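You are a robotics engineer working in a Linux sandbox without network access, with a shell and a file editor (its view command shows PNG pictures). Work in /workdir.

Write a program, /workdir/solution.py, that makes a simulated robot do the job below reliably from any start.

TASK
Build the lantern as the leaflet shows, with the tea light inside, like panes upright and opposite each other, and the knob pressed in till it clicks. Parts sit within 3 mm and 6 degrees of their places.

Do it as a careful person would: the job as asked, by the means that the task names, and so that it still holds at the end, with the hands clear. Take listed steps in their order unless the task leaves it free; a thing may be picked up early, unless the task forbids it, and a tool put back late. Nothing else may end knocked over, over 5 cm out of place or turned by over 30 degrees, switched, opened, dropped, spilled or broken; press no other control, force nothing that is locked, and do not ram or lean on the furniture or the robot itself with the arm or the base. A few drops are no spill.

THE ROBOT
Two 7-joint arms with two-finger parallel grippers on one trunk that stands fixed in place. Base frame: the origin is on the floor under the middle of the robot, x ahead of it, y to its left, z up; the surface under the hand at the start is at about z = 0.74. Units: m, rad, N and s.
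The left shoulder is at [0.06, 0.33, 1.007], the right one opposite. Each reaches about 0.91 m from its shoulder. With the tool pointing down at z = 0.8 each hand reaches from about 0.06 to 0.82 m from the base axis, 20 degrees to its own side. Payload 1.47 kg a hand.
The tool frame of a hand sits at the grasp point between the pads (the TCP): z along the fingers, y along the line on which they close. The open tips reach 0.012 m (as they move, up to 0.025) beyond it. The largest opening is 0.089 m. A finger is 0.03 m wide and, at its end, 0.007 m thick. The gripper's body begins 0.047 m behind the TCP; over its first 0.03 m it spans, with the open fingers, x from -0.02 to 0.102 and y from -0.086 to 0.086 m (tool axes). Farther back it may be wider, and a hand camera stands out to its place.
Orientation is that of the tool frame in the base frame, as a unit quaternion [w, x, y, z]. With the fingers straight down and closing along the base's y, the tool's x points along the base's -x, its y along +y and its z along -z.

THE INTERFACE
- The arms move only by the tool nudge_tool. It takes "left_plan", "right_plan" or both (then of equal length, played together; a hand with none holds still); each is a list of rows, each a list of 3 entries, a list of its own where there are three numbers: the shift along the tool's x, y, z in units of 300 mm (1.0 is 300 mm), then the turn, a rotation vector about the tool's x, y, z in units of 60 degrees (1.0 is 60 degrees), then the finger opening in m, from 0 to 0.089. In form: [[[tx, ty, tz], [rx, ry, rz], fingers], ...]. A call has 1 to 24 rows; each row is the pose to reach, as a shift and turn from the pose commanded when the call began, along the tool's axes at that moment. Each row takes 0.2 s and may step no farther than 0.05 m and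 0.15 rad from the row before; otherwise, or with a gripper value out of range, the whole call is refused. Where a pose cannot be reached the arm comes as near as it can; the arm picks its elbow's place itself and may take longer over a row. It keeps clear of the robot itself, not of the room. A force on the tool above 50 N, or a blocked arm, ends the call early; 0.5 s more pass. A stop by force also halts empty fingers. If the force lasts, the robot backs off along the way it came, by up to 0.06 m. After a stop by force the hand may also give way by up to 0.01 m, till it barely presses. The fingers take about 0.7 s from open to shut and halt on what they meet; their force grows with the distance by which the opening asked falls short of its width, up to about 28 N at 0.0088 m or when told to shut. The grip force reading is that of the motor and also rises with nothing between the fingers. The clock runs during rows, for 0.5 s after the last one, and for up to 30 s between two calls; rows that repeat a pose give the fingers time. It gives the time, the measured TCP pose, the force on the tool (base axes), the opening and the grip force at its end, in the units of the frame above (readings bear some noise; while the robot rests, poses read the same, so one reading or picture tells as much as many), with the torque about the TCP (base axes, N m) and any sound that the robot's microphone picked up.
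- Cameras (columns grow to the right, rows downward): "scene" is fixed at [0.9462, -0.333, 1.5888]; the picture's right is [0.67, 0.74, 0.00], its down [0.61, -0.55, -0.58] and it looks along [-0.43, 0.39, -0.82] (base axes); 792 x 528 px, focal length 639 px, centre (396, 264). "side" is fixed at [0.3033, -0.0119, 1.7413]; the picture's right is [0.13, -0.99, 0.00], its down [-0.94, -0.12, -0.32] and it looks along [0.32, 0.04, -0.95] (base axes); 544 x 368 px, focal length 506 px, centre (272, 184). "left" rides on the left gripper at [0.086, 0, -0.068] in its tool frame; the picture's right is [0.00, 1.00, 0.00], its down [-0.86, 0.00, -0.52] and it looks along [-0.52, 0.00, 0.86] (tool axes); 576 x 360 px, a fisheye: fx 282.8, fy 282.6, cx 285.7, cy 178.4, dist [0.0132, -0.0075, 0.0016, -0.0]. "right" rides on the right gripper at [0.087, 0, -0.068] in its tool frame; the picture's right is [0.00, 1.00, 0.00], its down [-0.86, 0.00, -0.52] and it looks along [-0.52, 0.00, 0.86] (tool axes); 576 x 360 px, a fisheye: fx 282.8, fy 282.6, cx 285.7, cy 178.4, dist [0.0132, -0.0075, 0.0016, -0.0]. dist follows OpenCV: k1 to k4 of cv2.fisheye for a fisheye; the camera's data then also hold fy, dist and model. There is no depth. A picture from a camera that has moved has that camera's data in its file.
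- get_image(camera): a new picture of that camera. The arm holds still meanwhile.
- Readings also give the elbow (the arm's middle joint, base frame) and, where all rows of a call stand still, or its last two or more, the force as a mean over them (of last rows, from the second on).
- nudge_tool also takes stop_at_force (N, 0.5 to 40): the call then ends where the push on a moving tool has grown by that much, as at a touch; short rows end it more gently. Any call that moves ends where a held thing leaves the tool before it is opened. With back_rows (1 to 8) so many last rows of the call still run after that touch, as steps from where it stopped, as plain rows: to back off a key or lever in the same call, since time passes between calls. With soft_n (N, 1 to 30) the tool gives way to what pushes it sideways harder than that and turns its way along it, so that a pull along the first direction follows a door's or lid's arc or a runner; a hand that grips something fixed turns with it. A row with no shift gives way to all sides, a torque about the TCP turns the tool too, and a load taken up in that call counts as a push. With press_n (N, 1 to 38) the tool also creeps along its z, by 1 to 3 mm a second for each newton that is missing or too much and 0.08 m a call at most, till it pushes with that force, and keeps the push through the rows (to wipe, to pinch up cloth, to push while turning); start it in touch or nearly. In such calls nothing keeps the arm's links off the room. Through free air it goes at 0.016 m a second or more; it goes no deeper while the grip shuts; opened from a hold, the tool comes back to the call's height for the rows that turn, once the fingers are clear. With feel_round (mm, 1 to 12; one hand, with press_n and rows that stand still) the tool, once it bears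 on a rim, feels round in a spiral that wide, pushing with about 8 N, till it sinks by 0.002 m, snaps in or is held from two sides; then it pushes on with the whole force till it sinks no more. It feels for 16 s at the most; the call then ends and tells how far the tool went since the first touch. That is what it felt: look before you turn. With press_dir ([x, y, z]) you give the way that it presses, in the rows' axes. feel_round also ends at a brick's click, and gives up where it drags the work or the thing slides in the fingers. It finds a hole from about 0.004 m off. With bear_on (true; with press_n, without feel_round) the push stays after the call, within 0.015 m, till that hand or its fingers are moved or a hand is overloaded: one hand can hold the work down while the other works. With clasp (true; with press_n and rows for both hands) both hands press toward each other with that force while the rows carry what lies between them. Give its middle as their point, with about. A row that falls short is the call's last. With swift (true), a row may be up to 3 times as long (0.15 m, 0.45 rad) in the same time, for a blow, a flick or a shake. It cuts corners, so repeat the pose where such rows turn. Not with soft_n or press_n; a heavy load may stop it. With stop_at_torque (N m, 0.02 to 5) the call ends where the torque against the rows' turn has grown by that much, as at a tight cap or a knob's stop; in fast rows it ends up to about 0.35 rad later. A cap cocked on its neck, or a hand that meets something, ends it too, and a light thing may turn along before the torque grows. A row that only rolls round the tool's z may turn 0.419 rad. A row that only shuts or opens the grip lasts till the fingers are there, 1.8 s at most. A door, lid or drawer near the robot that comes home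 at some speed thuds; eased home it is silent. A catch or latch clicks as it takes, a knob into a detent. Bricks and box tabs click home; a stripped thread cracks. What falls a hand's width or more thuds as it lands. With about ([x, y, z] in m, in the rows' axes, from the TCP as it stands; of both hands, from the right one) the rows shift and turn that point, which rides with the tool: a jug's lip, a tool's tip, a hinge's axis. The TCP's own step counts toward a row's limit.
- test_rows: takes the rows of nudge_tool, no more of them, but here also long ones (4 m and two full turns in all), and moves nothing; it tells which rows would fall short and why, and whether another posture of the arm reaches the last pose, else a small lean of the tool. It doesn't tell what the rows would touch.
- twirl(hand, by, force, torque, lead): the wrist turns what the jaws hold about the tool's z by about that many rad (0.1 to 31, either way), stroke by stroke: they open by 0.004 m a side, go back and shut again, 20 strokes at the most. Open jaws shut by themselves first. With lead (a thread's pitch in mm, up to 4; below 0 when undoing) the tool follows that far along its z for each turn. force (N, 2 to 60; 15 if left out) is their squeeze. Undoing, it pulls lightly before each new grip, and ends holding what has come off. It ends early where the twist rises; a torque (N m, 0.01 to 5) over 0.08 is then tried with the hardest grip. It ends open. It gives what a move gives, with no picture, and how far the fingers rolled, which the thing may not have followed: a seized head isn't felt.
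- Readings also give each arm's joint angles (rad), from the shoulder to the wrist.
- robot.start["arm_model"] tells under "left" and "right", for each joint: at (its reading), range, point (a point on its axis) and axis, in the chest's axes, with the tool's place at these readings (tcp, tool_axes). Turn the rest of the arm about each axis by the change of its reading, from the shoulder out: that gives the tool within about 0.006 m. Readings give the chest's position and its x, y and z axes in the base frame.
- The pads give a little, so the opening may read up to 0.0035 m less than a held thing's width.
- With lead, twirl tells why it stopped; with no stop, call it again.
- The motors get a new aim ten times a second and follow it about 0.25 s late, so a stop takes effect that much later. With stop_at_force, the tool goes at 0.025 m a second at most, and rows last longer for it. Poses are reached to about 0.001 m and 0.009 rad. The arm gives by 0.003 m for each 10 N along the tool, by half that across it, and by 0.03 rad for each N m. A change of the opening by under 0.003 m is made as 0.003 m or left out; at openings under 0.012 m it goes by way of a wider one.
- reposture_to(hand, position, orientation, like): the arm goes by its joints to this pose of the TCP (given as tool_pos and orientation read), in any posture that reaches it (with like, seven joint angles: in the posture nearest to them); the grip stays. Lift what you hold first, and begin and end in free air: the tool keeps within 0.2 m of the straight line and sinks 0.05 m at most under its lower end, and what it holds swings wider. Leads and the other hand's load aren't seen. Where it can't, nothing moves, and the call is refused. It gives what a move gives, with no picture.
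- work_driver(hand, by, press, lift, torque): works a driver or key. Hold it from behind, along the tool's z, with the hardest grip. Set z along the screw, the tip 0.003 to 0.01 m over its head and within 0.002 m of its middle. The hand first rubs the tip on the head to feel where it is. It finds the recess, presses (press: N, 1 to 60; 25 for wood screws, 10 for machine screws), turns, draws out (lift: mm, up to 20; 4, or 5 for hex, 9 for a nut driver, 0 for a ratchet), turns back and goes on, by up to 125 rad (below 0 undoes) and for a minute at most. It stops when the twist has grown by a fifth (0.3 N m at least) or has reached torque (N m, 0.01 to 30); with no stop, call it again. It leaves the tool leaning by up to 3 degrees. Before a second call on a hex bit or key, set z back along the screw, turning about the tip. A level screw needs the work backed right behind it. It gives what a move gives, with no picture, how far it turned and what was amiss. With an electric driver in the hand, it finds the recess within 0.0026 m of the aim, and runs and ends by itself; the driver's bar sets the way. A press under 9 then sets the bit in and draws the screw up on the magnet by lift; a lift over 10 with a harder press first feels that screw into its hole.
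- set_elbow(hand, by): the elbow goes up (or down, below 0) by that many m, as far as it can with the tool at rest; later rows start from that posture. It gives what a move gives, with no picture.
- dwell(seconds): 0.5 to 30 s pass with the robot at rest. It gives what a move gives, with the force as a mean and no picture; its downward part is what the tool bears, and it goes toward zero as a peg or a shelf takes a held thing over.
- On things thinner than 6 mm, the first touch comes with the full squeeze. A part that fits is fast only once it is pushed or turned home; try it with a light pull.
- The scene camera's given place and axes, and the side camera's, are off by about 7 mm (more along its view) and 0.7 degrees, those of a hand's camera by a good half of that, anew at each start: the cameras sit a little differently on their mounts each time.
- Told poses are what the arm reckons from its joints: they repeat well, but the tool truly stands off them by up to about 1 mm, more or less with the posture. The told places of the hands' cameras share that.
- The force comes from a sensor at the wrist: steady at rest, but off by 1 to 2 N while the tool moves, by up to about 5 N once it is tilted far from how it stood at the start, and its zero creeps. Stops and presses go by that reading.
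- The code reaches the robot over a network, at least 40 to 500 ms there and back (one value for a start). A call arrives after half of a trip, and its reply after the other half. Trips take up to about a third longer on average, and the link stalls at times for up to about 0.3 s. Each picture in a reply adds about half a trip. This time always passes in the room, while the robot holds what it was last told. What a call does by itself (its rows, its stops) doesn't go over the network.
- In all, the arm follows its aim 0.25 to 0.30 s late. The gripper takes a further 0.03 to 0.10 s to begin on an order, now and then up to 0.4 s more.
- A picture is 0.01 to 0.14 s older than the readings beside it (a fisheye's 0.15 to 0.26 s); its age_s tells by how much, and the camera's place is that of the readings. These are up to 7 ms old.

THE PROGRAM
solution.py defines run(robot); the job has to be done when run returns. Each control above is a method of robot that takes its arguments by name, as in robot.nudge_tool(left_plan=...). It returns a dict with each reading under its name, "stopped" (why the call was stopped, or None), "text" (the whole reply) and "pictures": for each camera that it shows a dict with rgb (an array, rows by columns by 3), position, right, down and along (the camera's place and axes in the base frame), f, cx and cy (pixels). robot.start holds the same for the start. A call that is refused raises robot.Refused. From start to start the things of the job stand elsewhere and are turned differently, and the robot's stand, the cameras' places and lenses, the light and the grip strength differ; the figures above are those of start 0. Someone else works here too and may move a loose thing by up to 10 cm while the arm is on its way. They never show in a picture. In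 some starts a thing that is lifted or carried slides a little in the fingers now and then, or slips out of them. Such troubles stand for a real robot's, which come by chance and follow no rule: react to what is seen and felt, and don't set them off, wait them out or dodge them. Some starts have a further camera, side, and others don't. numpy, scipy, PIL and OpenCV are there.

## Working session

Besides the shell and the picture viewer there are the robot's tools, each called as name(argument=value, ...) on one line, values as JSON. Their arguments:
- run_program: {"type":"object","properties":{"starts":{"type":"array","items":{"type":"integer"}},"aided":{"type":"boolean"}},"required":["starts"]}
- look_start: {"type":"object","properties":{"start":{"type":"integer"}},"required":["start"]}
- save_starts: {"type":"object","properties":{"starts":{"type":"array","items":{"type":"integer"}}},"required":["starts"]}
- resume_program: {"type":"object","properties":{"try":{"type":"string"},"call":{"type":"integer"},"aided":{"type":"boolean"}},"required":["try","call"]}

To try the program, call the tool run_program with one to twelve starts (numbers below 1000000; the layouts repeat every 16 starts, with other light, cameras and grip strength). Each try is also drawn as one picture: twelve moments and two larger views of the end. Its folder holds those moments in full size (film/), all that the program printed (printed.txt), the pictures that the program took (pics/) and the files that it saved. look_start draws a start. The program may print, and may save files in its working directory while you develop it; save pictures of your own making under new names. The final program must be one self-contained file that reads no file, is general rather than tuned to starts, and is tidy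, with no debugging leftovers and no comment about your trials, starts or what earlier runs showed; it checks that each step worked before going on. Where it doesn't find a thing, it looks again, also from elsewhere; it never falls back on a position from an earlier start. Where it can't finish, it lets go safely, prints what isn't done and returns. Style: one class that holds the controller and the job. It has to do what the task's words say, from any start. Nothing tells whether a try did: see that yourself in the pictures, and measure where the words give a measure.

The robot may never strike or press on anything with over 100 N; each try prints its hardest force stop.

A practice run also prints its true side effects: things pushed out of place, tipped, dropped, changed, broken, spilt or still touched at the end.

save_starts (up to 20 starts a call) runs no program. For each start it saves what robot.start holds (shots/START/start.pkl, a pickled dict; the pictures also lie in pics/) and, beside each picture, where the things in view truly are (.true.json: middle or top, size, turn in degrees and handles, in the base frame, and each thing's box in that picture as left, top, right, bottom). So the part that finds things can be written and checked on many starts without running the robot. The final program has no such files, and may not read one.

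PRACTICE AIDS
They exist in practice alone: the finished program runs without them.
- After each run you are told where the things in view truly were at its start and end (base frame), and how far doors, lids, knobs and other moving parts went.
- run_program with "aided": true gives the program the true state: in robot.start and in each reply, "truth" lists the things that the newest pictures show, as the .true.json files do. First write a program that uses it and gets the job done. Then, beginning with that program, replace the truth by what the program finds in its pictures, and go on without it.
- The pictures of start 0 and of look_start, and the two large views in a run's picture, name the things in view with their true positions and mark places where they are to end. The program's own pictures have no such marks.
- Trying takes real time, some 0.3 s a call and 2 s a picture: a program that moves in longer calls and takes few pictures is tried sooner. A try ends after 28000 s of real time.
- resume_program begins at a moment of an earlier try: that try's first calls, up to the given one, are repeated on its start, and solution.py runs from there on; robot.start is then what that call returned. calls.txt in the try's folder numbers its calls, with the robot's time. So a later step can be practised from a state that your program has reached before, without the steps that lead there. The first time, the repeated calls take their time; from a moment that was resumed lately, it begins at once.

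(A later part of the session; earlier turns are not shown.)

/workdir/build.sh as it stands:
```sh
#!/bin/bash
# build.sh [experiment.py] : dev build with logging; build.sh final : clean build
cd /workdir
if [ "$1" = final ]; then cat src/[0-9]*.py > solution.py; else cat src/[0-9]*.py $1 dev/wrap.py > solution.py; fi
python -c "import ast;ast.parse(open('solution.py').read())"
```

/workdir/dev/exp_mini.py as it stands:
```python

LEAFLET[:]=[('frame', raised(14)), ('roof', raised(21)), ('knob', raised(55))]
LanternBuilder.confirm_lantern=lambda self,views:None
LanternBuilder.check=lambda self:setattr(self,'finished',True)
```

```bash
cd /workdir; cat src/60_job.py | sed -n 1,420p
```

```text
    # ---- Knowing the lantern

    def open_slots(self):
        """The empty slots of the leaflet's first unfinished step."""
        empty = [slot for slot in self.slots if slot.part is None]
        return [slot for slot in empty if slot.kind == empty[0].kind]

    def progress(self):
        return sum(slot.part is not None for slot in self.slots)

    def bearers(self, slot):
        under = {'red pane': 'post', 'green pane': 'post', 'frame': 'post', 'roof': 'frame', 'knob': 'roof'}.get(slot.kind)
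        return [other for other in self.slots if other.kind == under and other.part and norm((other.pose - slot.pose)[:2, 3]) < 65]

    def seat(self, slot):
        """The pose for a slot, taken from the tops of the parts that it will touch."""
        bearers = self.bearers(slot)
        if not bearers:
            return self.base.pose @ slot.pose
        corners = np.array(slab(12, 12, *[bearers[0].part.shape.high[2]] * 2))
        nominal = np.vstack([moved(self.base.pose @ other.pose, corners) for other in bearers])
        actual = np.vstack([moved(other.part.pose, corners) for other in bearers])
        a, b = ((points - points.mean(0)) @ (1, 1j, 0) for points in (nominal, actual))
        shift = pose(actual.mean(0) * (1, 1, 0)) @ yawed(np.angle(b @ a.conj(), deg=True)) @ pose(-nominal.mean(0) * (1, 1, 0))
        return shift @ self.base.pose @ slot.pose

    def sitting(self, part, slot):
        """A part's pose, turned as its slot has it, if it sits there; the knob may still want pressing. Else None."""
        spec, slack = KINDS[part.kind], 3 if part.kind == 'knob' else 1
        for flip, turn in itertools.product(spec.flips, spec.turns):
            where = part.pose @ flip @ yawed(turn)
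            off = inv(self.base.pose @ slot.pose) @ where
            if (norm(off[:2, 3]) < 4.5 and abs(off[2, 3]) < 3.5 * slack
                    and norm(turn_of(off)[:2]) < 3.5 * slack and abs(turn_of(off)[2]) < 9):
                return where
        return None

    def admit(self, part, slot):
        """Counts a part to the lantern if it sits in a slot. A pane's edges are hidden, but the grooves tell its place."""
        where = self.sitting(part, slot)
        if where is not None:
            part.pose, slot.part = self.seat(slot) if part.kind.endswith('pane') else where, part
        return where is not None

    def confirm_lantern(self, views):
        """Empties the slots of parts that have been upset. Those that others have shut in stay as they are."""
        filled = [slot for slot in self.slots if slot.part is not None]
        for slot in filled[-1:] if self.slots[-3].part else filled[1:]:
            trial, others = Record(**vars(slot.part)), self.scenery(slot.part)
            share, shown = filling(trial, others, views)
            if shown > 0.2 and share < 0.3:
                slot.part, self.things = None, others
            elif slot.kind == 'post' and fit([trial], others, views, (0.3, 0.3, 0.3, 3, 3, 0.5), (8, 4, 2), axes=trial.pose) > 0.55:
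                if self.sitting(trial, slot) is None:
                    slot.part.pose, slot.part.doubt, slot.part = trial.pose, ANY_WAY, None

    # ---- Choosing grasps

    def effort(self, hand, tools, rise):
        """The cost of tool poses that the hand must also reach from above, and their postures; NaN out of reach."""
        _, first, index = np.unique(tools.reshape(-1, 16).round(2) + 0.0, axis=0, return_index=True, return_inverse=True)
        distinct, arm = tools.reshape(-1, 4, 4)[first], self.arms[hand]
        low, high = np.full((2, len(first), 7), np.nan)
        upright = lean_of(distinct) < 103
        low[upright] = solve(arm, distinct[upright])
        reached = ~np.isnan(low[:, 0])
        if reached.any():
            high[reached] = solve_from(arm, raised(rise) @ distinct[reached], low[reached])
        costs = np.maximum(strain(low), strain(high)) + 0.3 * lean_of(distinct)
        return costs[index].reshape(tools.shape[:-2]), low[index].reshape(*tools.shape[:-2], 7)

    def crowding(self, part, tool, grasp, opening):
        """The cost of having the hand on a part, shut and open, among the other things."""
        obstacles, pieces = self.scenery(part), gripper(tool, opening)
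        if gap_between(gripper(tool, grasp.width), [], 1) < 0.1 or gap_between(pieces, obstacles, 1) < 0.6:
            return np.inf
        gap = min(gap_between(gripper(tool @ raised(-back), opening), obstacles, 8) for back in (7, 22, 40))
        return 6 * (8 - gap) + 2 * overreach(pieces) if gap > 0.5 else np.inf

    def plan(self, part, errands):
        """The best hand, grasp and errand for a part, or None. Each errand has a goal and a cost."""
        spec, options = KINDS[part.kind], []
        goals, tolls = np.array([errand.goal for errand in errands]), np.array([errand.cost for errand in errands])
        grasps = [Record(start=part.pose @ flip, **vars(grasp)) for flip in spec.flips for grasp in spec.grasps
                  if lean_of(part.pose @ flip @ grasp.tool) < 64]
        for hand in HANDS if grasps else ():
            pick, first = self.effort(hand, np.array([grasp.start @ grasp.tool for grasp in grasps]), 45)
            place, second = self.effort(hand, goals[:, None] @ np.array([grasp.tool for grasp in grasps]), spec.depth + 20)
            costs = pick + place + tolls[:, None] + [grasp.cost for grasp in grasps] + 1.5 * abs(first - second).max(2)
            costs += self.dice.uniform(0, 15 * self.setbacks[self.progress()], costs.shape)
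            options += [(costs[g, k], hand, g, k) for g, k in np.argwhere(np.isfinite(costs))]
        best, at_pick = None, {}
        for cost, hand, g, k in sorted(options):
            if best is not None and cost >= best.cost:
                break
            grasp, tool = grasps[k], grasps[k].start @ grasps[k].tool
            if k not in at_pick:
                fits = part is self.base or gap_between(gripper(tool, grasp.opening), [part], 2) > 0.5
                at_pick[k] = self.crowding(part, tool, grasp, grasp.opening) if fits else np.inf
            cost += at_pick[k]
            if cost < (best.cost if best else np.inf):
                cost += self.crowding(part, goals[g] @ grasp.tool, grasp, grasp.width + 9)
            if cost < (best.cost if best else np.inf):
                best = Record(cost=cost, hand=hand, grasp=grasp, errand=errands[g])
        return best

    def errands_to(self, slots, turns):
        return [Record(slot=slot, turn=turn, short=short, cost=short, goal=raised(short) @ self.seat(slot) @ yawed(turn))
                for slot in slots for turn in turns for short in KINDS[slot.kind].shorts]

    def detours(self, part, errands):
        """Errands that lay a part on a bare stretch of the table, where it can be taken in a better way."""
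        spots = np.array([(x, y) for x in range(460, 700, 15) for y in range(-300, 301, 15)])
        points = np.vstack([moved(thing.pose, thing.shape.skin[:120])[:, :2] for thing in self.scenery(part)])
        spot = spots[(np.minimum(norm(spots[:, None] - points, axis=2).min(1), 130) - 0.15 * norm(spots - (540, 0), axis=1)).argmax()]
        attitudes = [(turn, height) for turn, height in table_attitudes(part.kind) if turn[2, 2] > -0.9]
        result = []
        for turn, height in attitudes[::len(attitudes) // 14 + 1]:
            goal = pose((*(spot - moved(turn, part.shape.middle)[:2]), height)) @ turn
            onward = self.plan(Record(**{**vars(part), 'pose': goal}), errands)
            cost = onward.cost if onward else 900 - 300 * turn[2, 2] + self.dice.uniform(0, 60)
            result += [Record(slot=None, goal=goal @ yawed(spin), cost=cost) for spin in KINDS[part.kind].turns]
        return result

    def choose(self, part, slots):
        """How to put a part into one of some slots or, if no grasp allows that, where it can be grasped anew."""
        errands = self.errands_to(slots, KINDS[part.kind].turns)
        choice = self.plan(part, errands)
        if choice is None and part.kind == 'post':
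            choice = self.plan(part, self.errands_to(slots, QUARTERS))
        return choice or self.plan(part, self.detours(part, errands))

    def nearest(self, part, shift=(0, 0, 0)):
        """The gap between a part, when shifted, and the thing closest to it; and that thing."""
        points = moved(part.pose, part.shape.skin) + shift
        return min(((distance(thing.shape, moved(inv(thing.pose), points)).min(), thing) for thing in self.scenery(part)),
                   key=lambda entry: entry[0])

    def plan_shove(self, part):
        """The hand, the pose of its shut fingers beside a part and the stroke that push it towards more room; or None.

        Strokes run along the sides of the closest thing or away from them. A knob on its head is pushed over.
        """
        points, others, options = moved(part.pose, part.shape.skin), self.scenery(part), []
        crowd, (gap, wall) = np.vstack([moved(thing.pose, thing.shape.skin[:200]) for thing in others]), self.nearest(part)
        level = points[:, 2].min() + (21 if part.kind == 'knob' and part.pose[2, 2] < -0.9 else 2)
        for turn, length in itertools.product(range(0, 360, 45), (40, 70, 110, 160)):
            axes = levelled(wall.pose, 0) @ yawed(turn)
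            stroke, local = length * axes[:3, 0], moved(inv(axes), points)
            if min(self.nearest(part, stroke * share)[0] for share in np.linspace(0, 1, 9)) > min(2, gap) - 1:
                room = norm((crowd - points.mean(0) - stroke)[:, :2], axis=1) - 0.4 * (crowd[:, 2] - TABLE)
                stretch = min(self.stretch(hand, points.mean(0) + stroke) for hand in HANDS)
                cost = 0.3 * length - 3 * min(70, room.min()) + max(620, stretch) + 5 * max(0, 420 - points[0, 0] - stroke[0])
                for aside, yaw, pitch in itertools.product(range(-15, 16, 3), (90, 270), (0, -12, 12, -24, 24)):
                    tip = (local[:, 0].min() - 10, local[:, 1].mean() + aside, level + 15 * abs(np.radians(pitch)))
                    options.append((cost + 2 * abs(aside), axes @ downward(yaw, pitch, tip) @ raised(-finger_tip(0)), stroke))
        tools = np.reshape([[tool, pose(stroke) @ tool] for _, tool, stroke in options], (-1, 2, 4, 4))
        costs = np.array([self.effort(hand, tools, 45)[0].max(1) + [option[0] for option in options] for hand in HANDS if options])
        for side, k in sorted(np.argwhere(np.isfinite(costs)), key=lambda index: costs[tuple(index)]):
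            _, tool, stroke = options[k]
            if all(gap_between(gripper(pose(shift) @ tool, 0), others, 2) > 1.2
                   for shift in (*np.linspace(0, stroke, 7), -30 * tool[:3, 2])):
                return HANDS[side], tool, stroke
        return None

    def building_spot(self):
        """Where the base should stand: in easy reach of both hands, apart from the other things, near where it is."""
        if max(self.stretch(hand, self.base.pose[:3, 3]) for hand in HANDS) < 655:
            return None
        turn = turn_of(self.base.pose)[2]
        spots = np.array([self.base.pose] + [yawed(turn + yaw, (x, y, TABLE)) for x in range(455, 640, 12)
                                             for y in range(-180, 181, 12) for yaw in (0, -14, 14, -28, 28)])
        points = np.vstack([moved(thing.pose, thing.shape.skin[:120]) for thing in self.scenery(self.base)])
        gaps = np.array([abs(moved(inv(spot), points)[:, :2]).max(1).min() - 60 for spot in spots])
        costs = (np.maximum(0, np.maximum(*[self.stretch(hand, spots[:, :3, 3]) for hand in HANDS]) - 600)
                 + 2 * np.maximum(0, 45 - gaps) + 1000 * (gaps < 12) + 0.1 * norm((spots - spots[0])[:, :3, 3], axis=1)
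                 + 0.2 * abs(turn_of(inv(spots[0]) @ spots)[:, 2]))
        return spots[costs.argmin()] if costs.min() < costs[0] - 35 else None

    # ---- Taking

    def examine(self, part):
        """Measures a loose part from close by, and sees which way round it is. Returns the views."""
        self.focus = part.pose[:2, 3]
        hand = self.free_hand(self.focus)
        views = self.inspect(hand, part, (190,) * (4 if part.doubt == ANY_WAY else 2))
        if self.measure(part, views, (7, 4, 2, 2)) < 0.45:
            self.things = self.things if part is self.base else self.scenery(part)
            raise RuntimeError(f'the {part.kind} is not where it was seen')
        if part.kind.endswith('pane') and upside_down(part, self.things, views):
            part.pose = part.pose @ turned_over(104, (1, 0, 0))
        if part.kind == 'post':
            for _ in range(3):
                if groove_turn(part, self.things, views)[1] < 0.7:
                    views = self.inspect(hand, part, (190,), views)
                    self.measure(part, views)
            part.pose = part.pose @ yawed(groove_turn(part, self.things, views)[0])
        part.pose = bedded(part)
        return views

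    def take(self, part, choice, views):
        hand, grasp, part.pose = choice.hand, choice.grasp, choice.grasp.start
        self.park(other_hand(hand))
        self.jaws[hand] = grasp.opening
        self.travel(hand, part.pose @ grasp.tool @ raised(-40))
        view = self.look(hand)
        if self.measure(Record(**vars(part)), [view], (3, 2), (1, 1, 0.3, 0.3, 0.3, 1)) < 0.3:
            raise RuntimeError(f'the {part.kind} is not where it was seen')
        self.measure(part, views + [view], (3, 2), (1.5, 1.5, 0.5, 0.5, 0.5, 2))
        part.pose = bedded(part)
        goal = part.pose @ grasp.tool
        self.straight(hand, goal @ raised(-30))
        shut, spread = (gap_between(gripper(goal, opening), []) for opening in (grasp.width, grasp.opening))
        if shut < 1.4:
            self.straight(hand, goal, 3, stop_at_force=5)
            self.sink(hand, spread + 3, 3)
            self.straight(hand, raised(spread - shut + 0.3) @ self.aim[hand])
        else:
            self.straight(hand, goal, 3, stop_at_force=5)
        if norm((self.tool(hand) - goal)[:3, 3]) > 3:
            raise RuntimeError(f'the fingers met something before the {part.kind}')
        self.set_jaws(hand, 0)
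        if abs(self.width(hand) - grasp.width + 1) > 3.2 or self.width(hand) < 1:
            self.set_jaws(hand, grasp.opening)
            raise RuntimeError(f'the fingers did not close on the {part.kind}')
        off = inv(self.tool(hand)) @ part.pose @ grasp.tool
        part.grip = pose(off[:3, 3] * (1, 0, 1), turn_of(off) * (0, 1, 0)) @ inv(grasp.tool)
        part.origin, part.width, part.pose = part.pose, self.width(hand), self.tool(hand) @ part.grip
        self.held[hand], self.errand, self.clicked = part, choice.errand, False
        rise = next((rise for rise in range(35, 140, 10) if self.clearance(hand, raised(rise) @ goal, 0) > 12), 35)
        self.straight(hand, raised(rise) @ self.aim[hand], 6)

    def shove(self, part, views):
        """Pushes a part away from what it lies against, if there is a way to. It then has to be found again."""
        gap, wall = self.nearest(part)
        if gap < 25 and wall.doubt and not among(wall, self.lantern()):
            self.measure(wall, views, (3, 2))
        choice = self.plan_shove(part)
        if choice is not None:
            hand, tool, stroke = choice
            self.park(other_hand(hand))
            self.jaws[hand] = 0.0
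            self.travel(hand, tool @ raised(-35))
            self.straight(hand, tool, 3, stop_at_force=5)
            self.sink(hand, 4, 3)
            self.straight(hand, raised(0.8) @ self.aim[hand])
            self.straight(hand, pose(stroke) @ self.aim[hand], 3, stop_at_force=6)
            self.straight(hand, pose(-4 * unit(stroke)) @ self.aim[hand] @ raised(-40), 5)
            self.things = self.scenery(part)

    def fetch(self, slots):
        """Takes up a part for one of some slots, unless it sits there already."""
        name = slots[0].kind
        if not self.loose(name):
            raise RuntimeError(f'no {name} is to be seen')
        part = min(self.loose(name), key=lambda thing: norm((thing.pose - self.base.pose)[:2, 3]) / (3 if thing.doubt == ANY_WAY else 1))
        views = self.examine(part)
        if any(self.admit(part, slot) for slot in slots):
            return
        choice = self.choose(part, slots)
        if choice is None:
            self.shove(part, views)
            raise RuntimeError(f'the {name} could not be grasped as it lay')
        self.take(part, choice, views)

    def settle_base(self):
        """Takes up the base if it should stand elsewhere."""
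        spot = self.building_spot()
        if spot is not None:
            views = self.examine(self.base)
            choice = self.plan(self.base, [Record(slot=None, goal=spot @ yawed(turn), cost=turn and 40) for turn in QUARTERS])
            if choice is not None:
                return self.take(self.base, choice, views)
        self.settled = True

    # ---- Putting

    def watch(self, hand):
        """Brings the free hand to where its camera sees the foot of the held part from the side."""
        helper, part = other_hand(hand), self.held[hand]
        self.jaws[helper] = 89.0
        self.reach(helper, self.vantages(helper, part.pose[:3, 3], 285, (-26, -36, -46), subject=part,
                                         drop=KINDS[part.kind].depth + 20, across=part.pose[:3, 0] if part.kind.endswith('pane')
                                         else np.cross(self.tool(hand)[:3, 1], (0, 0, 1))))

    def sight(self, hand):
        """Pictures from both hands. The lantern is measured in the first one; the second is made to agree with it."""
        own, side, group = self.look(hand), self.look(other_hand(hand)), self.lantern()
        carry(group, levelled(self.base.pose, TABLE))
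        before = self.base.pose
        first = fit(group, self.things, [own], (2, 2, 0.7, 0.1, 0.1, 1.5), (6, 3, 2), axes=before)
        carry(group, self.base.pose if first > 0.3 else before)
        before = self.base.pose
        second = fit(group, self.things, [side], (3, 3, 1.5, 0.3, 0.3, 1.5), (8, 4, 2, 2), axes=before)
        carry(group + [side], before)
        if max(first, second) < 0.42:
            raise RuntimeError('the lantern is not where it was seen')
        return [own, side] if second > 0.35 and not self.parked(other_hand(hand)) else [own]

    def gauge(self, hand, slot):
        """Measures the parts that will bear the held one, and how that lies in the fingers: it may have slid or swung."""
        views, part, tool = self.sight(hand), self.held[hand], self.tool(hand)
        for bearer in self.bearers(slot):
            fit([bearer.part], self.things, views, (0.5, 0.5, 0.1, 0.3, 0.3, 1), (3, 2), axes=bearer.part.pose)
        axes = tool @ pose((0, 0, 15), (0, np.degrees(np.arctan2(-tool[2, 0], -tool[2, 2])), 0))
        others, marks = self.scenery(part), []
        for slide, swing in itertools.product((0, 7, 14), (0, -9, 9)):
            trial = Record(**{**vars(part), 'pose': axes @ pose((0, 0, slide), (0, swing, 0)) @ inv(axes) @ part.pose})
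            support = fit([trial], others, views, (1, 0.4, 5, 0.4, 2, 0.4), (10, 5, 2, 2), axes=axes)
            marks.append((support - 0.1 * bool(slide or swing), trial.pose))
            if marks[-1][0] > 0.62:
                break
        part.pose = max(marks, key=lambda mark: mark[0])[1]
        part.grip = inv(tool) @ part.pose

    def line_up(self, hand, goal):
        """Brings the held part's foot over a goal. The joints settle a little differently at each approach."""
        part, wish = self.held[hand], goal
        self.straight(hand, wish @ inv(part.grip), 5)
        for allowed in (0.35, 0.4, 0.45, 0.5, 0.6):
            miss = (goal - part.pose)[:3, 3] * (1, 1, 0)
            if norm(miss) < allowed:
                break
            wish = pose(0.5 * miss) @ wish
            self.follow(hand, [raised(rise) @ wish @ inv(part.grip) for rise in (5, 5, 0, 0)])

    def sink(self, hand, depth, force):
        """Lowers the hand until it meets something, gently at both ends of the way."""
        drops = [0.0]
        while drops[-1] < depth:
            drops.append(drops[-1] + (5 if 12 < drops[-1] < depth - 18 else 1.3))
        self.follow(hand, [raised(-drop) @ self.aim[hand] for drop in drops[1:]], stop_at_force=force)

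    def press(self, hand, forces, over):
        """Pushes down with one force after another until the knob clicks, keeping the hand over a pose; then eases off."""
        for force in [*forces, 2]:
            if force == 2 or not self.clicked:
                back = pose((over - self.tool(hand))[:3, 3] * (1, 1, 0))
                self.follow(hand, [back @ self.aim[hand]] * 6, press_n=force, press_dir=(-self.aim[hand][2, :3]).tolist())

    def stick_knob(self, hand, slot):
        """Presses the held knob down, ever harder, until it will stand by itself. Returns whether its peg is in the hole."""
        knob, roof = self.held[hand], self.bearers(slot)[0].part
        self.sink(hand, 11, 3)
        start = self.tool(hand)
        for force in (11, 14, 17, 20, 23):
            self.press(hand, (force - 5, force), start)
            self.gauge(hand, slot)
            *aside, height = (inv(roof.pose @ raised(roof.shape.high[2])) @ knob.pose)[:3, 3]
            print('knob', force, np.round(aside, 1), round(height, 1))
            if self.clicked or height < 3.6 or norm(aside) + height > 7:
                break
        return self.clicked or norm(aside) + height < 7

    def insert(self, hand, errand, goal):
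        """Lowers the held part from just over its seat. Returns whether it went in."""
        part, depth = self.held[hand], KINDS[errand.slot.kind].depth
        if part.kind == 'knob':
            return self.stick_knob(hand, errand.slot)
        self.sink(hand, depth + 3 - (errand.short or -6), 4 if errand.short else 8)
        print('height', round((part.pose - goal)[2, 3] - errand.short, 1))
        return (part.pose - goal)[2, 3] - errand.short < min(4.5, 0.55 * depth)

    def release(self, hand):
        part, self.held[hand] = self.held[hand], None
        self.set_jaws(hand, min(89, part.width + 10))
        self.straight(hand, self.aim[hand] @ raised(-40), 8)

    def put(self, hand, errand):
        """Puts the held part into its slot and checks that it sits there."""
        part, slot = self.held[hand], errand.slot
        spec = KINDS[part.kind]
        self.travel(hand, raised(spec.depth + 20) @ self.seat(slot) @ yawed(errand.turn) @ inv(part.grip))
        self.watch(hand)
        for trial in TRIALS:
            self.gauge(hand, slot)
            goal, aside = self.seat(slot) @ yawed(errand.turn), unit(self.tool(hand)[:3, 1] * (1, 1, 0))
            shift = spec.play * (trial[0] * np.cross(aside, (0, 0, 1)) + trial[1] * aside)
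            self.line_up(hand, pose(shift) @ raised(spec.depth + 3) @ goal)
            if self.insert(hand, errand, goal):
                break
            self.straight(hand, raised(max(5, spec.depth + 6 - (part.pose - goal)[2, 3])) @ self.aim[hand], 8)
        else:
            raise RuntimeError(f'the {part.kind} does not go in')
        part.pose, part.doubt = part.pose if part.kind == 'knob' else goal, ANY_WAY
        self.release(hand)
        views = self.sight(hand)
        agreement = self.measure(part, views, (5, 3, 2), (0.5, 0.5, 2, 0.7, 0.7, 1))
        print('placed', part.kind, round(agreement, 2), (inv(self.base.pose @ slot.pose) @ part.pose)[:3, 3].round(1))
        if agreement > 0.35 and self.admit(part, slot):
            self.confirm_lantern(views)

    def set_down(self, hand, goal):
        """Puts the held part on the table or back where it was taken from."""
        part = self.held[hand]
        self.travel(hand, raised(28) @ goal @ inv(part.grip))
        for trial in TRIALS[:6]:
            self.line_up(hand, pose((*trial, 0)) @ raised(22) @ goal)
            self.sink(hand, 28, 4)
            if (part.pose - goal)[2, 3] < 6:
                break
        self.release(hand)
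        part.doubt = part.doubt if part is self.base else ANY_WAY
        if part is self.base:
            self.examine(part)
            self.settled = True

    def press_knob(self):
        """Presses on the knob with the shut fingers, ever harder, until it clicks."""
        knob = self.slots[-1].part
        over = moved(knob.pose, (0, 0, knob.shape.high[2] + finger_tip(0) + 12))
        tools = np.array([downward(yaw, 0, over) for yaw in range(0, 360, 20)])
        costs = np.nan_to_num([self.effort(hand, tools, 20)[0] for hand in HANDS], nan=1e9)
        side, k = np.unravel_index(costs.argmin(), costs.shape)
        hand = HANDS[side]
        self.park(other_hand(hand))
        self.jaws[hand] = 0.0
        self.travel(hand, tools[k])
        self.sight(hand)
```

```bash
cd /workdir; sed -n 420,500p src/60_job.py; cat src/50_class.py
```

```text
        self.sight(hand)
        self.straight(hand, pose((moved(knob.pose, (0, 0, knob.shape.high[2])) - over) * (1, 1, 0)) @ tools[k])
        self.sink(hand, 19, 3)
        if self.reading['stopped']:
            self.press(hand, (9, 15, 21, 27, 33, 38), self.tool(hand))
        self.straight(hand, raised(40) @ self.aim[hand], 8)
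        if not self.clicked:
            raise RuntimeError('the knob has not clicked')

    # ---- The job

    def advance(self):
        """Does the next thing that is needed."""
        holder, slots = next((hand for hand in HANDS if self.held[hand]), None), self.open_slots()
        if not self.surveyed:
            self.survey()
        elif holder and self.errand.slot is None:
            self.set_down(holder, self.errand.goal)
        elif holder and among(self.errand.slot, slots):
            self.put(holder, self.errand)
        elif holder:
            self.set_down(holder, self.held[holder].origin)
        elif not self.settled:
            self.settle_base()
        elif slots:
            self.fetch(slots)
        elif not self.clicked:
            self.press_knob()
        else:
            self.check()

    def check(self):
        """Looks the finished lantern over from a few sides."""
        middle = moved(self.base.pose, (0, 0, 130))
        views = self.observe(self.free_hand(middle), middle, (260, 260, 260), pitches=(0, -14, -28))
        self.find_lantern(views)
        self.confirm_lantern(views)
        self.finished = not self.open_slots()

    def stand_back(self):
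        """Puts down what is held and takes both hands away."""
        for hand in HANDS:
            try:
                if self.held[hand]:
                    self.set_down(hand, self.held[hand].origin)
                self.withdraw()
            except (RuntimeError, self.robot.Refused) as trouble:
                print(f'While standing back: {trouble}.')

    def build(self):
        for hand in HANDS:
            self.unfold(hand)
        for _ in range(100):
            done = self.progress()
            if self.finished or self.setbacks[done] > 9:
                break
            try:
                self.advance()
            except (RuntimeError, self.robot.Refused) as trouble:
                print(f'Setback: {trouble}.')
                self.setbacks[done] += 1
                self.surveyed = False
                for part in filter(None, self.held.values()):
                    if self.setbacks[done] % 2 == 0:
                        self.errand = Record(slot=None, goal=part.origin)
        self.stand_back()
        undone = [slot.kind for slot in self.slots if slot.part is None] + ['click of the knob'] * (not self.clicked)
        print(f"Not done: {', '.join(undone)}." if undone else 'The lantern is built.')


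def run(robot):
    LanternBuilder(robot).build()
class LanternBuilder:
    """Drives the robot through the leaflet. A step that goes wrong raises RuntimeError and is begun afresh."""

    def __init__(self, robot):
        self.robot, self.reading = robot, robot.start
        self.arms = {hand: arm_of(robot.start, hand) for hand in HANDS}
        self.aim = {hand: self.tool(hand) for hand in HANDS}
        self.jaws = {hand: min(89.0, self.width(hand)) for hand in HANDS}
        self.mount = {hand: np.eye(4) for hand in HANDS}
        self.held, self.errand, self.dice = dict.fromkeys(HANDS), None, np.random.default_rng(0)
        self.things, self.base, self.focus = [], None, None
        self.calibrated = self.surveyed = self.settled = self.clicked = self.finished = False
        self.slots = [Record(kind=name, pose=where, part=None) for name, where in LEAFLET]
        self.setbacks = [0] * (len(self.slots) + 1)

    # ---- Readings and motion

    def tool(self, hand):
        result = pose(np.array(self.reading[hand + '_tool_pos']) * 1000)
        result[:3, :3] = Rotation.from_quat(np.roll(self.reading[hand + '_orientation'], -1)).as_matrix()
        return result

    def width(self, hand):
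        return self.reading[hand + '_width'] * 1000

    def joints(self, hand):
        return np.array(self.reading[hand + '_joint angles'])

    def note(self, hand, reading, goal):
        """Takes in the reply to a move. Returns whether the hand got to its goal."""
        self.reading = reading
        self.clicked |= 'snap' in reading['text'] or 'click' in reading['text']
        error = inv(goal) @ self.tool(hand)
        arrived = not reading['stopped'] and norm(error[:3, 3]) < 4 and norm(turn_of(error)) < 2.5
        self.aim[hand] = goal @ pose(error[:3, 3] / 2, turn_of(error) / 2) if arrived else self.tool(hand)
        for side, part in self.held.items():
            if part is not None:
                part.pose = self.tool(side) @ part.grip
                self.focus = part.pose[:2, 3]
                if self.width(side) < max(part.width - 6, part.width / 3):
                    self.held[side], self.things = None, self.scenery(part)
                    raise RuntimeError(f'the {part.kind} slipped out of the fingers')
        return arrived

    def follow(self, hand, way, **options):
        """Leads a hand through a list of poses. Returns whether it got to the last."""
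        for first in range(0, len(way), 24):
            rows = inv(self.aim[hand]) @ np.array(way[first:first + 24])
            plan = [[(row[:3, 3] / 300).tolist(), (turn_of(row) / 60).tolist(), self.jaws[hand] / 1000] for row in rows]
            reading = self.robot.nudge_tool(**{hand + '_plan': plan}, **options)
            if not self.note(hand, reading, self.aim[hand] @ rows[-1]):
                return False
        return True

    def line(self, start, goal, step):
        turn, shift = turn_of(inv(start) @ goal), (goal - start)[:3, 3]
        count = int(max(norm(shift) / step, norm(turn) / 6)) + 1
        return [pose(shift * share) @ start @ pose(turn=turn * share) for share in np.arange(1, count + 1) / count]

    def straight(self, hand, goal, step=15, **options):
        way = self.line(self.aim[hand], goal, step)
        return self.follow(hand, way + way[-1:] * (not options), **options)

    def set_jaws(self, hand, opening):
        self.jaws[hand] = float(opening)
        self.follow(hand, [self.aim[hand]] * 3)

    # ---- Keeping clear

    def scenery(self, without=None):
        return [thing for thing in self.things if thing is not without]

    def obstacles(self, hand, without=None):
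        other = other_hand(hand)
        return [thing for thing in self.scenery(without) if thing is not self.held[hand]] + gripper(
            self.tool(other), self.width(other))

    def clearance(self, hand, tool, opening):
        part = self.held[hand]
        load = [Record(shape=part.shape, pose=tool @ part.grip)] if part else []
        return gap_between(gripper(tool, self.width(hand) if part else opening) + load, self.obstacles(hand))

    def elbow_room(self, hand, joints, drop=0):
        """For rows of joint angles: the gap to the other arm, also when that has sunk by drop."""
        other = other_hand(hand)
        theirs = limbs(self.arms[other], self.joints(other)[None])[0]
        theirs, own = np.vstack([theirs - (0, 0, drop * share, 0) for share in (0, 0.5, 1)]), limbs(self.arms[hand], joints)[:, :, None]
        return (norm(own[..., :3] - theirs[:, :3], axis=-1) - own[..., 3] - theirs[:, 3]).min((1, 2))

    def route(self, hand, goal, berth):
        """The lowest way to a pose that gives all things a berth, as tool poses; None if there is none."""
        arm, start, now = self.arms[hand], self.tool(hand), self.joints(hand)
        ends = np.r_[solve(arm, goal[None]), solve_from(arm, goal[None], now[None])]
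        costs = np.nan_to_num(strain(ends) + 2 * abs(ends - now).max(1), nan=1e9)
        opening = max(self.width(hand), self.jaws[hand])
        tight = [(tool[:3, 3], self.clearance(hand, tool, opening) - 2) for tool in (start, goal)]
        spill = 25 + max(overreach(gripper(tool, opening)) for tool in (start, goal))
        room = min(5, self.elbow_room(hand, now[None])[0] - 5)

        def clear(tool):
            margin = min(berth, *[gap + 0.25 * norm(tool[:3, 3] - at) for at, gap in tight])
            return self.clearance(hand, tool, opening) >= margin and overreach(gripper(tool, opening)) < spill

        for aside, end in itertools.product((0, 120, 240), ends[np.argsort(costs)][np.sort(costs) < 1e9]):
            for level in min(start[2, 3], goal[2, 3]) + np.array([0, 20, 45, 75, 110, 160, 220, 290]):
                stops = [*self.climb(arm, start, now, level, aside), *self.climb(arm, goal, end, level, aside)[::-1]]
                if np.isnan(stops).any():
                    continue
                joints = np.vstack([np.linspace(a, b, int(abs(b - a).max() / 0.01) + 2) for a, b in zip(stops, stops[1:])])
                way = forward(arm, joints)[0]
                if self.elbow_room(hand, joints[::4]).min() > room and all(map(clear, thinned(way, 24, 6))):
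                    return thinned(way, 45, 8) + [goal, goal]
        return None

    def climb(self, arm, tool, joints, level, aside):
        """Postures that raise a pose to a level, move it aside towards the arm's own side and draw it into reach."""
        shoulder = arm.points[0]
        shift = np.array([0, np.clip(shoulder[1] - tool[1, 3], -aside, aside), max(0, level - tool[2, 3])])
        if not shift.any():
            return [joints]
        inward, count = unit((shoulder - tool[:3, 3]) * (1, 1, 0)), int(norm(shift) // 70) + 1
        trials = np.array([pose(inward * pull + shift * step / count) @ tool
                           for step in range(1, count + 1) for pull in range(0, 150, 15)])
        found = solve_from(arm, trials, np.tile(joints, (len(trials), 1))).reshape(count, -1, 7)
        return [joints, *[postures[np.isnan(postures[:, 0]).argmin()] for postures in found]]

    def reach(self, hand, goals):
        """Goes to the first of some poses that has a clear way. Returns whether it got to one."""
        for _ in range(3):
            way = next(filter(None, (self.route(hand, goal, berth) for berth in (25, 10) for goal in goals)), None)
            if way is None or self.follow(hand, way):
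                return way is not None
            if self.reading['stopped']:
                raise RuntimeError(f'the {hand} hand was held up on its way')
        return False

    def travel(self, hand, goal):
        if not self.reach(hand, [goal]):
            raise RuntimeError(f'the {hand} hand has no clear way')

    def resting_pose(self, hand):
        side = 1 if hand == 'left' else -1
        return downward(180 + 60 * side, 0, (370, 540 * side, TABLE + 320))

    def park(self, hand):
        """Takes an empty hand out of the way; if the other one bars its way, that goes first."""
        for side in (hand, other_hand(hand), hand):
            if self.held[hand] is None and self.held[side] is None and not self.parked(hand):
                self.reach(side, [self.resting_pose(side)])

    def parked(self, hand):
        return norm((self.tool(hand) - self.resting_pose(hand))[:3, 3]) < 20

    def withdraw(self):
        """Frees the empty hands from whatever they are close to, and parks them."""
        for hand in HANDS:
            if self.held[hand] is None and self.clearance(hand, self.tool(hand), self.width(hand)) < 12:
                self.set_jaws(hand, min(89, self.width(hand) + 8))
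                self.straight(hand, raised(10) @ self.aim[hand] @ raised(-40), 8)
        for hand in HANDS:
            self.park(hand)

    def unfold(self, hand):
        """Takes an arm that is high above the table to its resting pose, with the elbow up and the wrist untwisted."""
        goal = self.resting_pose(hand)
        with contextlib.suppress(self.robot.Refused):
            self.note(hand, self.robot.reposture_to(
                hand=hand, position=(goal[:3, 3] / 1000).tolist(), like=solve(self.arms[hand], goal[None])[0].tolist(),
                orientation=np.roll(Rotation.from_matrix(goal[:3, :3]).as_quat(), 1).tolist()), goal)

    # ---- Looking

    def look(self, hand):
        picture = self.robot.get_image(camera=hand)['pictures'][hand]
        told = pose(np.array(picture['position']) * 1000)
        told[:3, :3] = Rotation.from_matrix(np.array([picture[k] for k in ('right', 'down', 'along')]).T).as_matrix()
        view = Record(hand=hand, told=told, pose=told @ self.mount[hand], lens=np.r_[picture['dist'][::-1], 1],
                      focal=np.array([picture['f'], picture['fy']]), centre=np.array([picture['cx'], picture['cy']]),
                      rig=[piece for side in HANDS for piece in gripper(self.tool(side), self.width(side), side != hand)])
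        read_colours(view, picture['rgb'])
        return view

    def vantages(self, hand, target, span, pitches=(12, 0, -14), views=(), subject=None, across=(0, 0, 0), floor=0, drop=0):
        """The best few tool poses from which the camera sees a point from about a range.

        It looks from other sides than the views did, and square to the direction across. The subject is in
        plain sight. The hand is no lower than floor, and leaves the other hand room to sink by drop.
        """
        tools = np.array([downward(yaw, pitch, target) @ pose((-86, 0, 68) - np.array([-0.42, 0, 0.91]) * span * factor)
                          for yaw in range(0, 360, 20) for pitch in pitches for factor in (1, 1.25)])
        postures, eyes = solve(self.arms[hand], tools), tools[:, :3] @ (86, 0, -68, 1)
        costs = strain(postures) + 9 * abs(postures - self.joints(hand)).max(1) + 40 * np.log(norm(eyes - target, axis=1))
        costs += 70 * (unit((eyes - target) * (1, 1, 0)) @ across) ** 2
        room = self.elbow_room(hand, np.nan_to_num(postures), drop)
        costs += np.where(room < 15, np.nan, 0.7 * np.maximum(0, 70 - room))
        for view in views:
            apart = np.degrees(np.arccos(np.clip(unit(eyes - target) @ unit(view.pose[:3, 3] - target), -1, 1)))
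            costs += 1.5 * np.maximum(0, 45 - apart)
        for k in np.flatnonzero(np.isfinite(costs)):
            if tools[k, 2, 3] < floor or self.clearance(hand, tools[k], 89) < 30 or overreach(gripper(tools[k], 89)) > 5:
                costs[k] = np.nan
            elif subject is not None:
                rays = moved(subject.pose, subject.shape.skin[:80]) - eyes[k]
                hidden = cast(self.obstacles(hand, subject), eyes[k], unit(rays))[0] < norm(rays, axis=1) - 2
                weights = np.exp(-norm(rays + eyes[k] - target, axis=1) / 30)
                costs[k] += 120 * hidden @ weights / weights.sum()
        return tools[np.argsort(costs)[:min(6, np.isfinite(costs).sum())]]

    def observe(self, hand, target, spans, views=(), **wishes):
        """The given views and new pictures of a point, from one range after another."""
        views, self.jaws[hand] = list(views), 89.0
        for span in spans:
            if self.reach(hand, self.vantages(hand, target, span, views=views, **wishes)):
                views.append(self.look(hand))
        return views

    def inspect(self, hand, thing, spans=(190, 190), views=()):
        across = thing.pose[:3, :3] @ (0.8 * thing.kind.endswith('pane'), 0, 0.8 * (thing.kind == 'post'))
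        return self.observe(hand, moved(thing.pose, thing.shape.middle), spans, views, subject=thing, across=across)

    def stretch(self, hand, point):
        return norm(point[..., :2] - self.arms[hand].points[0, :2], axis=-1)

    def free_hand(self, point):
        """The empty hand that is nearest to a point, with the other one out of its way."""
        hand = min(HANDS, key=lambda side: (self.held[side] is not None, self.stretch(side, point)))
        self.park(other_hand(hand))
        return hand

    def overview(self, places, spans):
        """Pictures of places on the table from high above."""
        targets = [np.array([x, y, TABLE]) for x, y in places]
        return [view for at in targets for view in self.observe(self.free_hand(at), at, spans, floor=TABLE + min(spans) - 130)]

    def new_thing(self, name, where, doubt):
        return Record(kind=name, shape=SHAPES[name], pose=where, doubt=doubt)

    def measure(self, thing, views, reaches=(5, 3, 2), doubt=None):
        """Refines a thing's pose. Returns how well it then agrees with the views, from 0 to 1."""
        views = [view for view in views if norm((view.pose - thing.pose)[:3, 3]) < 560]
        support = fit([thing], self.things, views, thing.doubt if doubt is None else doubt, reaches)
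        return support * min(1, filling(thing, self.scenery(thing), views)[0] / (0.4 if thing.kind == 'tea light' else 0.65))

    def overlaps(self, thing):
        points = moved(thing.pose, thing.shape.skin[:200])
        return any((distance(other.shape, moved(inv(other.pose), points)) < (3 if other.kind == thing.kind else -1)).mean() > 0.25
                   for other in self.things)

    def hunches(self, name):
        """Poses at which a thing would be in its slot, or in a row with or under the posts and panes found so far."""
        poses = [self.base.pose @ slot.pose for slot in self.open_slots() if self.base and slot.kind == name]
        for thing in self.things:
            upright = thing.pose[2, 2] > 0.99
            if upright and thing.kind == 'post' and name == 'post block':
                poses += [levelled(thing.pose, TABLE) @ yawed(turn) @ pose((shift, 0, 0))
                          for turn in (0, 90) for shift in range(-104, 105, 52)]
            if upright and thing.kind.endswith('pane') and name == 'pane block':
                poses += [levelled(thing.pose, TABLE) @ yawed(90, (0, shift, 0)) for shift in range(-75, 76, 50)]
            if upright and thing.kind.endswith('pane') and name.endswith('pane'):
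                poses += [levelled(thing.pose, TABLE + 5) @ pose((0, shift, 0)) for shift in range(-150, 151, 50)]
        return np.reshape(poses, (-1, 4, 4))

    def search(self, name, families, views, least):
        """Adds those things of a kind that show in the views. Each family holds likely poses and the doubt about them."""
        form, found = SHAPES[name], []
        for poses, doubt in families:
            for other in self.things:
                if other.kind in (name, 'frame', 'base') and len(poses):
                    middles = moved(inv(other.pose), poses[:, :3, :3] @ form.middle + poses[:, :3, 3])
                    poses = poses[distance(other.shape, middles) > (8 if other.kind == name or doubt != ANY_WAY else 0)]
            for where in best_poses(form, poses[:2500], views, self.missing(name) + 2, np.minimum(doubt, (2, 2, 2, 5, 5, 5))):
                thing = self.new_thing(name, where, doubt)
                found.append((self.measure(thing, views, (4, 2.5, 2)) - 0.06 * (doubt == ANY_WAY), thing))
        for agreement, thing in sorted(found, key=lambda entry: -entry[0]):
            if self.missing(name) > 0 and agreement > least and not self.overlaps(thing):
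                self.things.append(thing)

    def missing(self, name):
        return KINDS[name].count - sum(thing.kind == name for thing in self.things)

    def wanted(self):
        return [name for name, spec in KINDS.items() if spec.rests and self.missing(name) > 0]

    def take_stock(self, views):
        """Searches for all things that are not known: as they were laid out and, after a mishap, in any attitude."""
        known = list(self.things)
        space = carve(views, known, 200 if known else 132)
        for least in (0.3, 0.36, 0.45):
            for name in self.wanted():
                spec, lean = KINDS[name], 2 if name.endswith(' pane') or name == 'knob' else 0.3
                doubt = (3, 3, 0.5, lean, lean, 8)
                self.search(name, [(self.hunches(name), doubt)], views, least)
                if self.missing(name) > 0:
                    anyhow = [spec.fallen, [(turn, None) for turn, _ in spec.rests + spec.fallen], TUMBLED] * bool(known and spec.fallen)
                    self.search(name, [(propose(space, SHAPES[name], spec.rests), doubt)]
                                + [(propose(space, SHAPES[name], attitudes), ANY_WAY) for attitudes in anyhow], views, least)
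            for thing in [thing for thing in self.things if not among(thing, known)][::-1]:
                if self.measure(thing, views, (4, 2.5, 2)) < 0.45:
                    self.things = self.scenery(thing)
        for frame in self.loose('frame'):
            if abs(frame.pose[2, 3] - TABLE - 14) < 3 and not among(frame, known):
                self.things = [thing for thing in self.things if thing.kind != 'frame rest']
                self.things.append(self.new_thing('frame rest', raised(-14) @ frame.pose, None))

    def loose(self, name):
        return [thing for thing in self.things if thing.kind == name and not among(thing, self.lantern()[1:])]

    def confirm_loose(self, views):
        """Forgets the loose things that should show in the views and don't."""
        for thing in [thing for thing in self.things if thing.doubt and not among(thing, self.lantern() + list(self.held.values()))]:
            trial, others = Record(**vars(thing)), self.scenery(thing)
            if filling(thing, others, [view for view in views if norm((view.pose - thing.pose)[:3, 3]) < 480])[1] > 0.4:
                self.things = others
                if self.measure(trial, views) > 0.4:
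                    self.things.append(thing)
                    thing.pose = thing.pose if norm((trial.pose - thing.pose)[:3, 3]) < 2 else trial.pose

    def find_lantern(self, views):
        """Measures the lantern anew; if it has been moved, finds its base and takes the parts on it along."""
        group, before = self.lantern(), self.base.pose
        shown = filling(self.base, self.things, views)[1]
        if shown < 0.1 or fit(group, self.things, views, (3, 3, 0.3, 0.1, 0.1, 3)) > 0.45:
            return
        self.things = [thing for thing in self.things if not among(thing, group)]
        poses = propose(carve(views, self.things, 15), SHAPES['base'], KINDS['base'].rests)
        found = [before]
        for where in best_poses(SHAPES['base'], poses[norm((poses - before)[:, :3, 3], axis=1) < 140][:2500], views, 3, (3, 3, 0, 0, 0, 3)):
            found.append(min((where @ yawed(turn) for turn in QUARTERS), key=lambda trial: norm(turn_of(inv(before) @ trial))))
        self.things, marks = self.things + group, []
        for where in found:
            carry(group, where)
            marks.append((fit(group, self.things, views, (3, 3, 0.3, 0.1, 0.1, 3)), self.base.pose))
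        carry(group, max(marks, key=lambda mark: mark[0])[1])

    def survey(self):
        """Brings the list of things up to date: looks where it last worked, then over ever more of the table."""
        self.withdraw()
        sweeps = [([(x + self.dice.uniform(-15, 15), y) for y in (450, 250, 50, -300, -100)], (400, 400)) for x in (600, 440, 730)]
        views = []
        for places, spans in [([self.focus], (400, 330, 330, 330, 400))] * (self.focus is not None) + sweeps:
            views = views[-14:] + self.overview(places, spans)
            if not self.calibrated:
                self.calibrate(views)
            if self.base is not None:
                self.find_lantern(views)
                self.confirm_lantern(views)
            self.confirm_loose(views)
            self.take_stock(views)
            self.base = next((thing for thing in self.things if thing.kind == 'base'), None)
            if not self.wanted():
                break
        if self.base is None:
            raise RuntimeError('the base is not to be seen')
        self.surveyed = True

    def lantern(self):
        return [self.base] + [slot.part for slot in self.slots if slot.part is not None]

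    def calibrate(self, views):
        """Finds how each camera really sits on its hand, from pictures of the base."""
        space = carve(views, [], 15)
        poses = propose(space, SHAPES['base'], KINDS['base'].rests)[:2500]
        cells = ((poses[:, :3, 3] + (0, 0, 12) - space.low) / space.step).round().astype(int)
        solid = space.agreement[np.ravel_multi_index(cells.T, space.size, mode='clip'), LIGHT] > 0.4
        found = best_poses(SHAPES['base'], poses[solid], views, 3, (3, 3, 0, 0, 0, 3))
        if not found:
            raise RuntimeError('the base is not to be seen')
        base = self.new_thing('base', found[0], None)
        for hand in HANDS[::-1]:
            self.park(other_hand(hand))
            close = self.observe(hand, moved(base.pose, (0, 0, 14)), (300, 240, 280, 240, 240), floor=TABLE + 175)
            mount, far = np.eye(4), [view for view in views if view.hand == hand]
            if len(close) < 3 or fit([base], [], close, (8, 8, 0.3, 0.1, 0.1, 4), (14, 9, 5, 3, 2, 2), mount=mount) < 0.75:
                raise RuntimeError('the pictures of the base disagree')
            for view in far:
                view.pose = view.told @ mount
            fit([base], [], close + far, (8, 8, 0.3, 0.1, 0.1, 4), (8, 5, 3, 2, 2), mount=mount)
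            self.mount[hand] = mount
            views += close[::2]
        self.calibrated = True
```

```bash
cd /workdir; ./build.sh dev/exp_mini.py; cat dev/knobs.py; cat dev/lg2.sh
```

```text
from replay import *
import re
for run in sys.argv[1:]:
    d='/workdir/runs/'+run; C=calls(d); L=open(d+'/log.txt').read().split('\n')
    spans=[];on=False
    for l in L:
        if re.match(r"> put \[.*knob|> press_knob",l): on=True; spans.append([l[:12]])
        elif l.startswith(('< put','< press_knob','Setback')): on=False
        elif on and l.startswith('#'): spans[-1].append(int(l[1:].split()[0]))
    print('==',run)
    for sp in spans:
        print(' ',sp[0]); last=None
        for n in sp[1:]:
            name,kw,r=C[n]
            if isinstance(r,str): continue
            T={t['name']:t for t in r.get('truth') or []}
            if name=='get_image':
                if 'brass knob' in T and 'lantern roof' in T:
                    k,ro=T['brass knob'],T['lantern roof']; s=f"rel {(np.array(k['centre'])-ro['centre'])*1000-(0,0,29)} tilt {k.get('tilt')} yaw {k['yaw']}"
                    if s!=last: print('    ',n,s); last=s
            elif 'press_n' in kw or 'stop_at_force' in kw or 'heard' in r['text']:
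                h='left' if 'left_plan' in kw else 'right'; q=r[h+'_orientation']; R=Rotation.from_quat(np.roll(q,-1)).as_matrix()
                print('    ',n,kw.get('press_n','sink' if 'stop_at_force' in kw else ''),np.array(r[h+'_tool_pos'])*1000,r[h+'_wrist_force'],f"w{r[h+'_width']*1000:.1f} lean {np.degrees(np.arccos(-R[2,2])):.0f}",re.findall('heard.*',r['text']) or '')
#!/bin/bash
# lg2.sh run pattern nth nlines [width]: condensed log from the nth match on
awk -v pat="$2" -v k="$3" '$0~pat{c++} c>=k' /workdir/runs/$1/log.txt | grep -v "^< \(add\|take\|put\|examine\|fetch\|find\)\|^> \(plan\|examine\)\|^= state" | sed -e 's/nudge_tool //; s/ {} / /; s/stopped in row \([0-9]*\).*by as much as.*/STOP\1/; s/  */ /g; s/\[ /[/g; s/ \]/]/g; s/moved.*ERR/ERR/; s/, .press_dir[^]]*\]//; s/ t=[0-9.]*//; s/.stop_at_force.: /saf/' | awk '/ pic /{printf "%s ",$1; next} 1' | cut -c1-${5:-150} | head -$4
```

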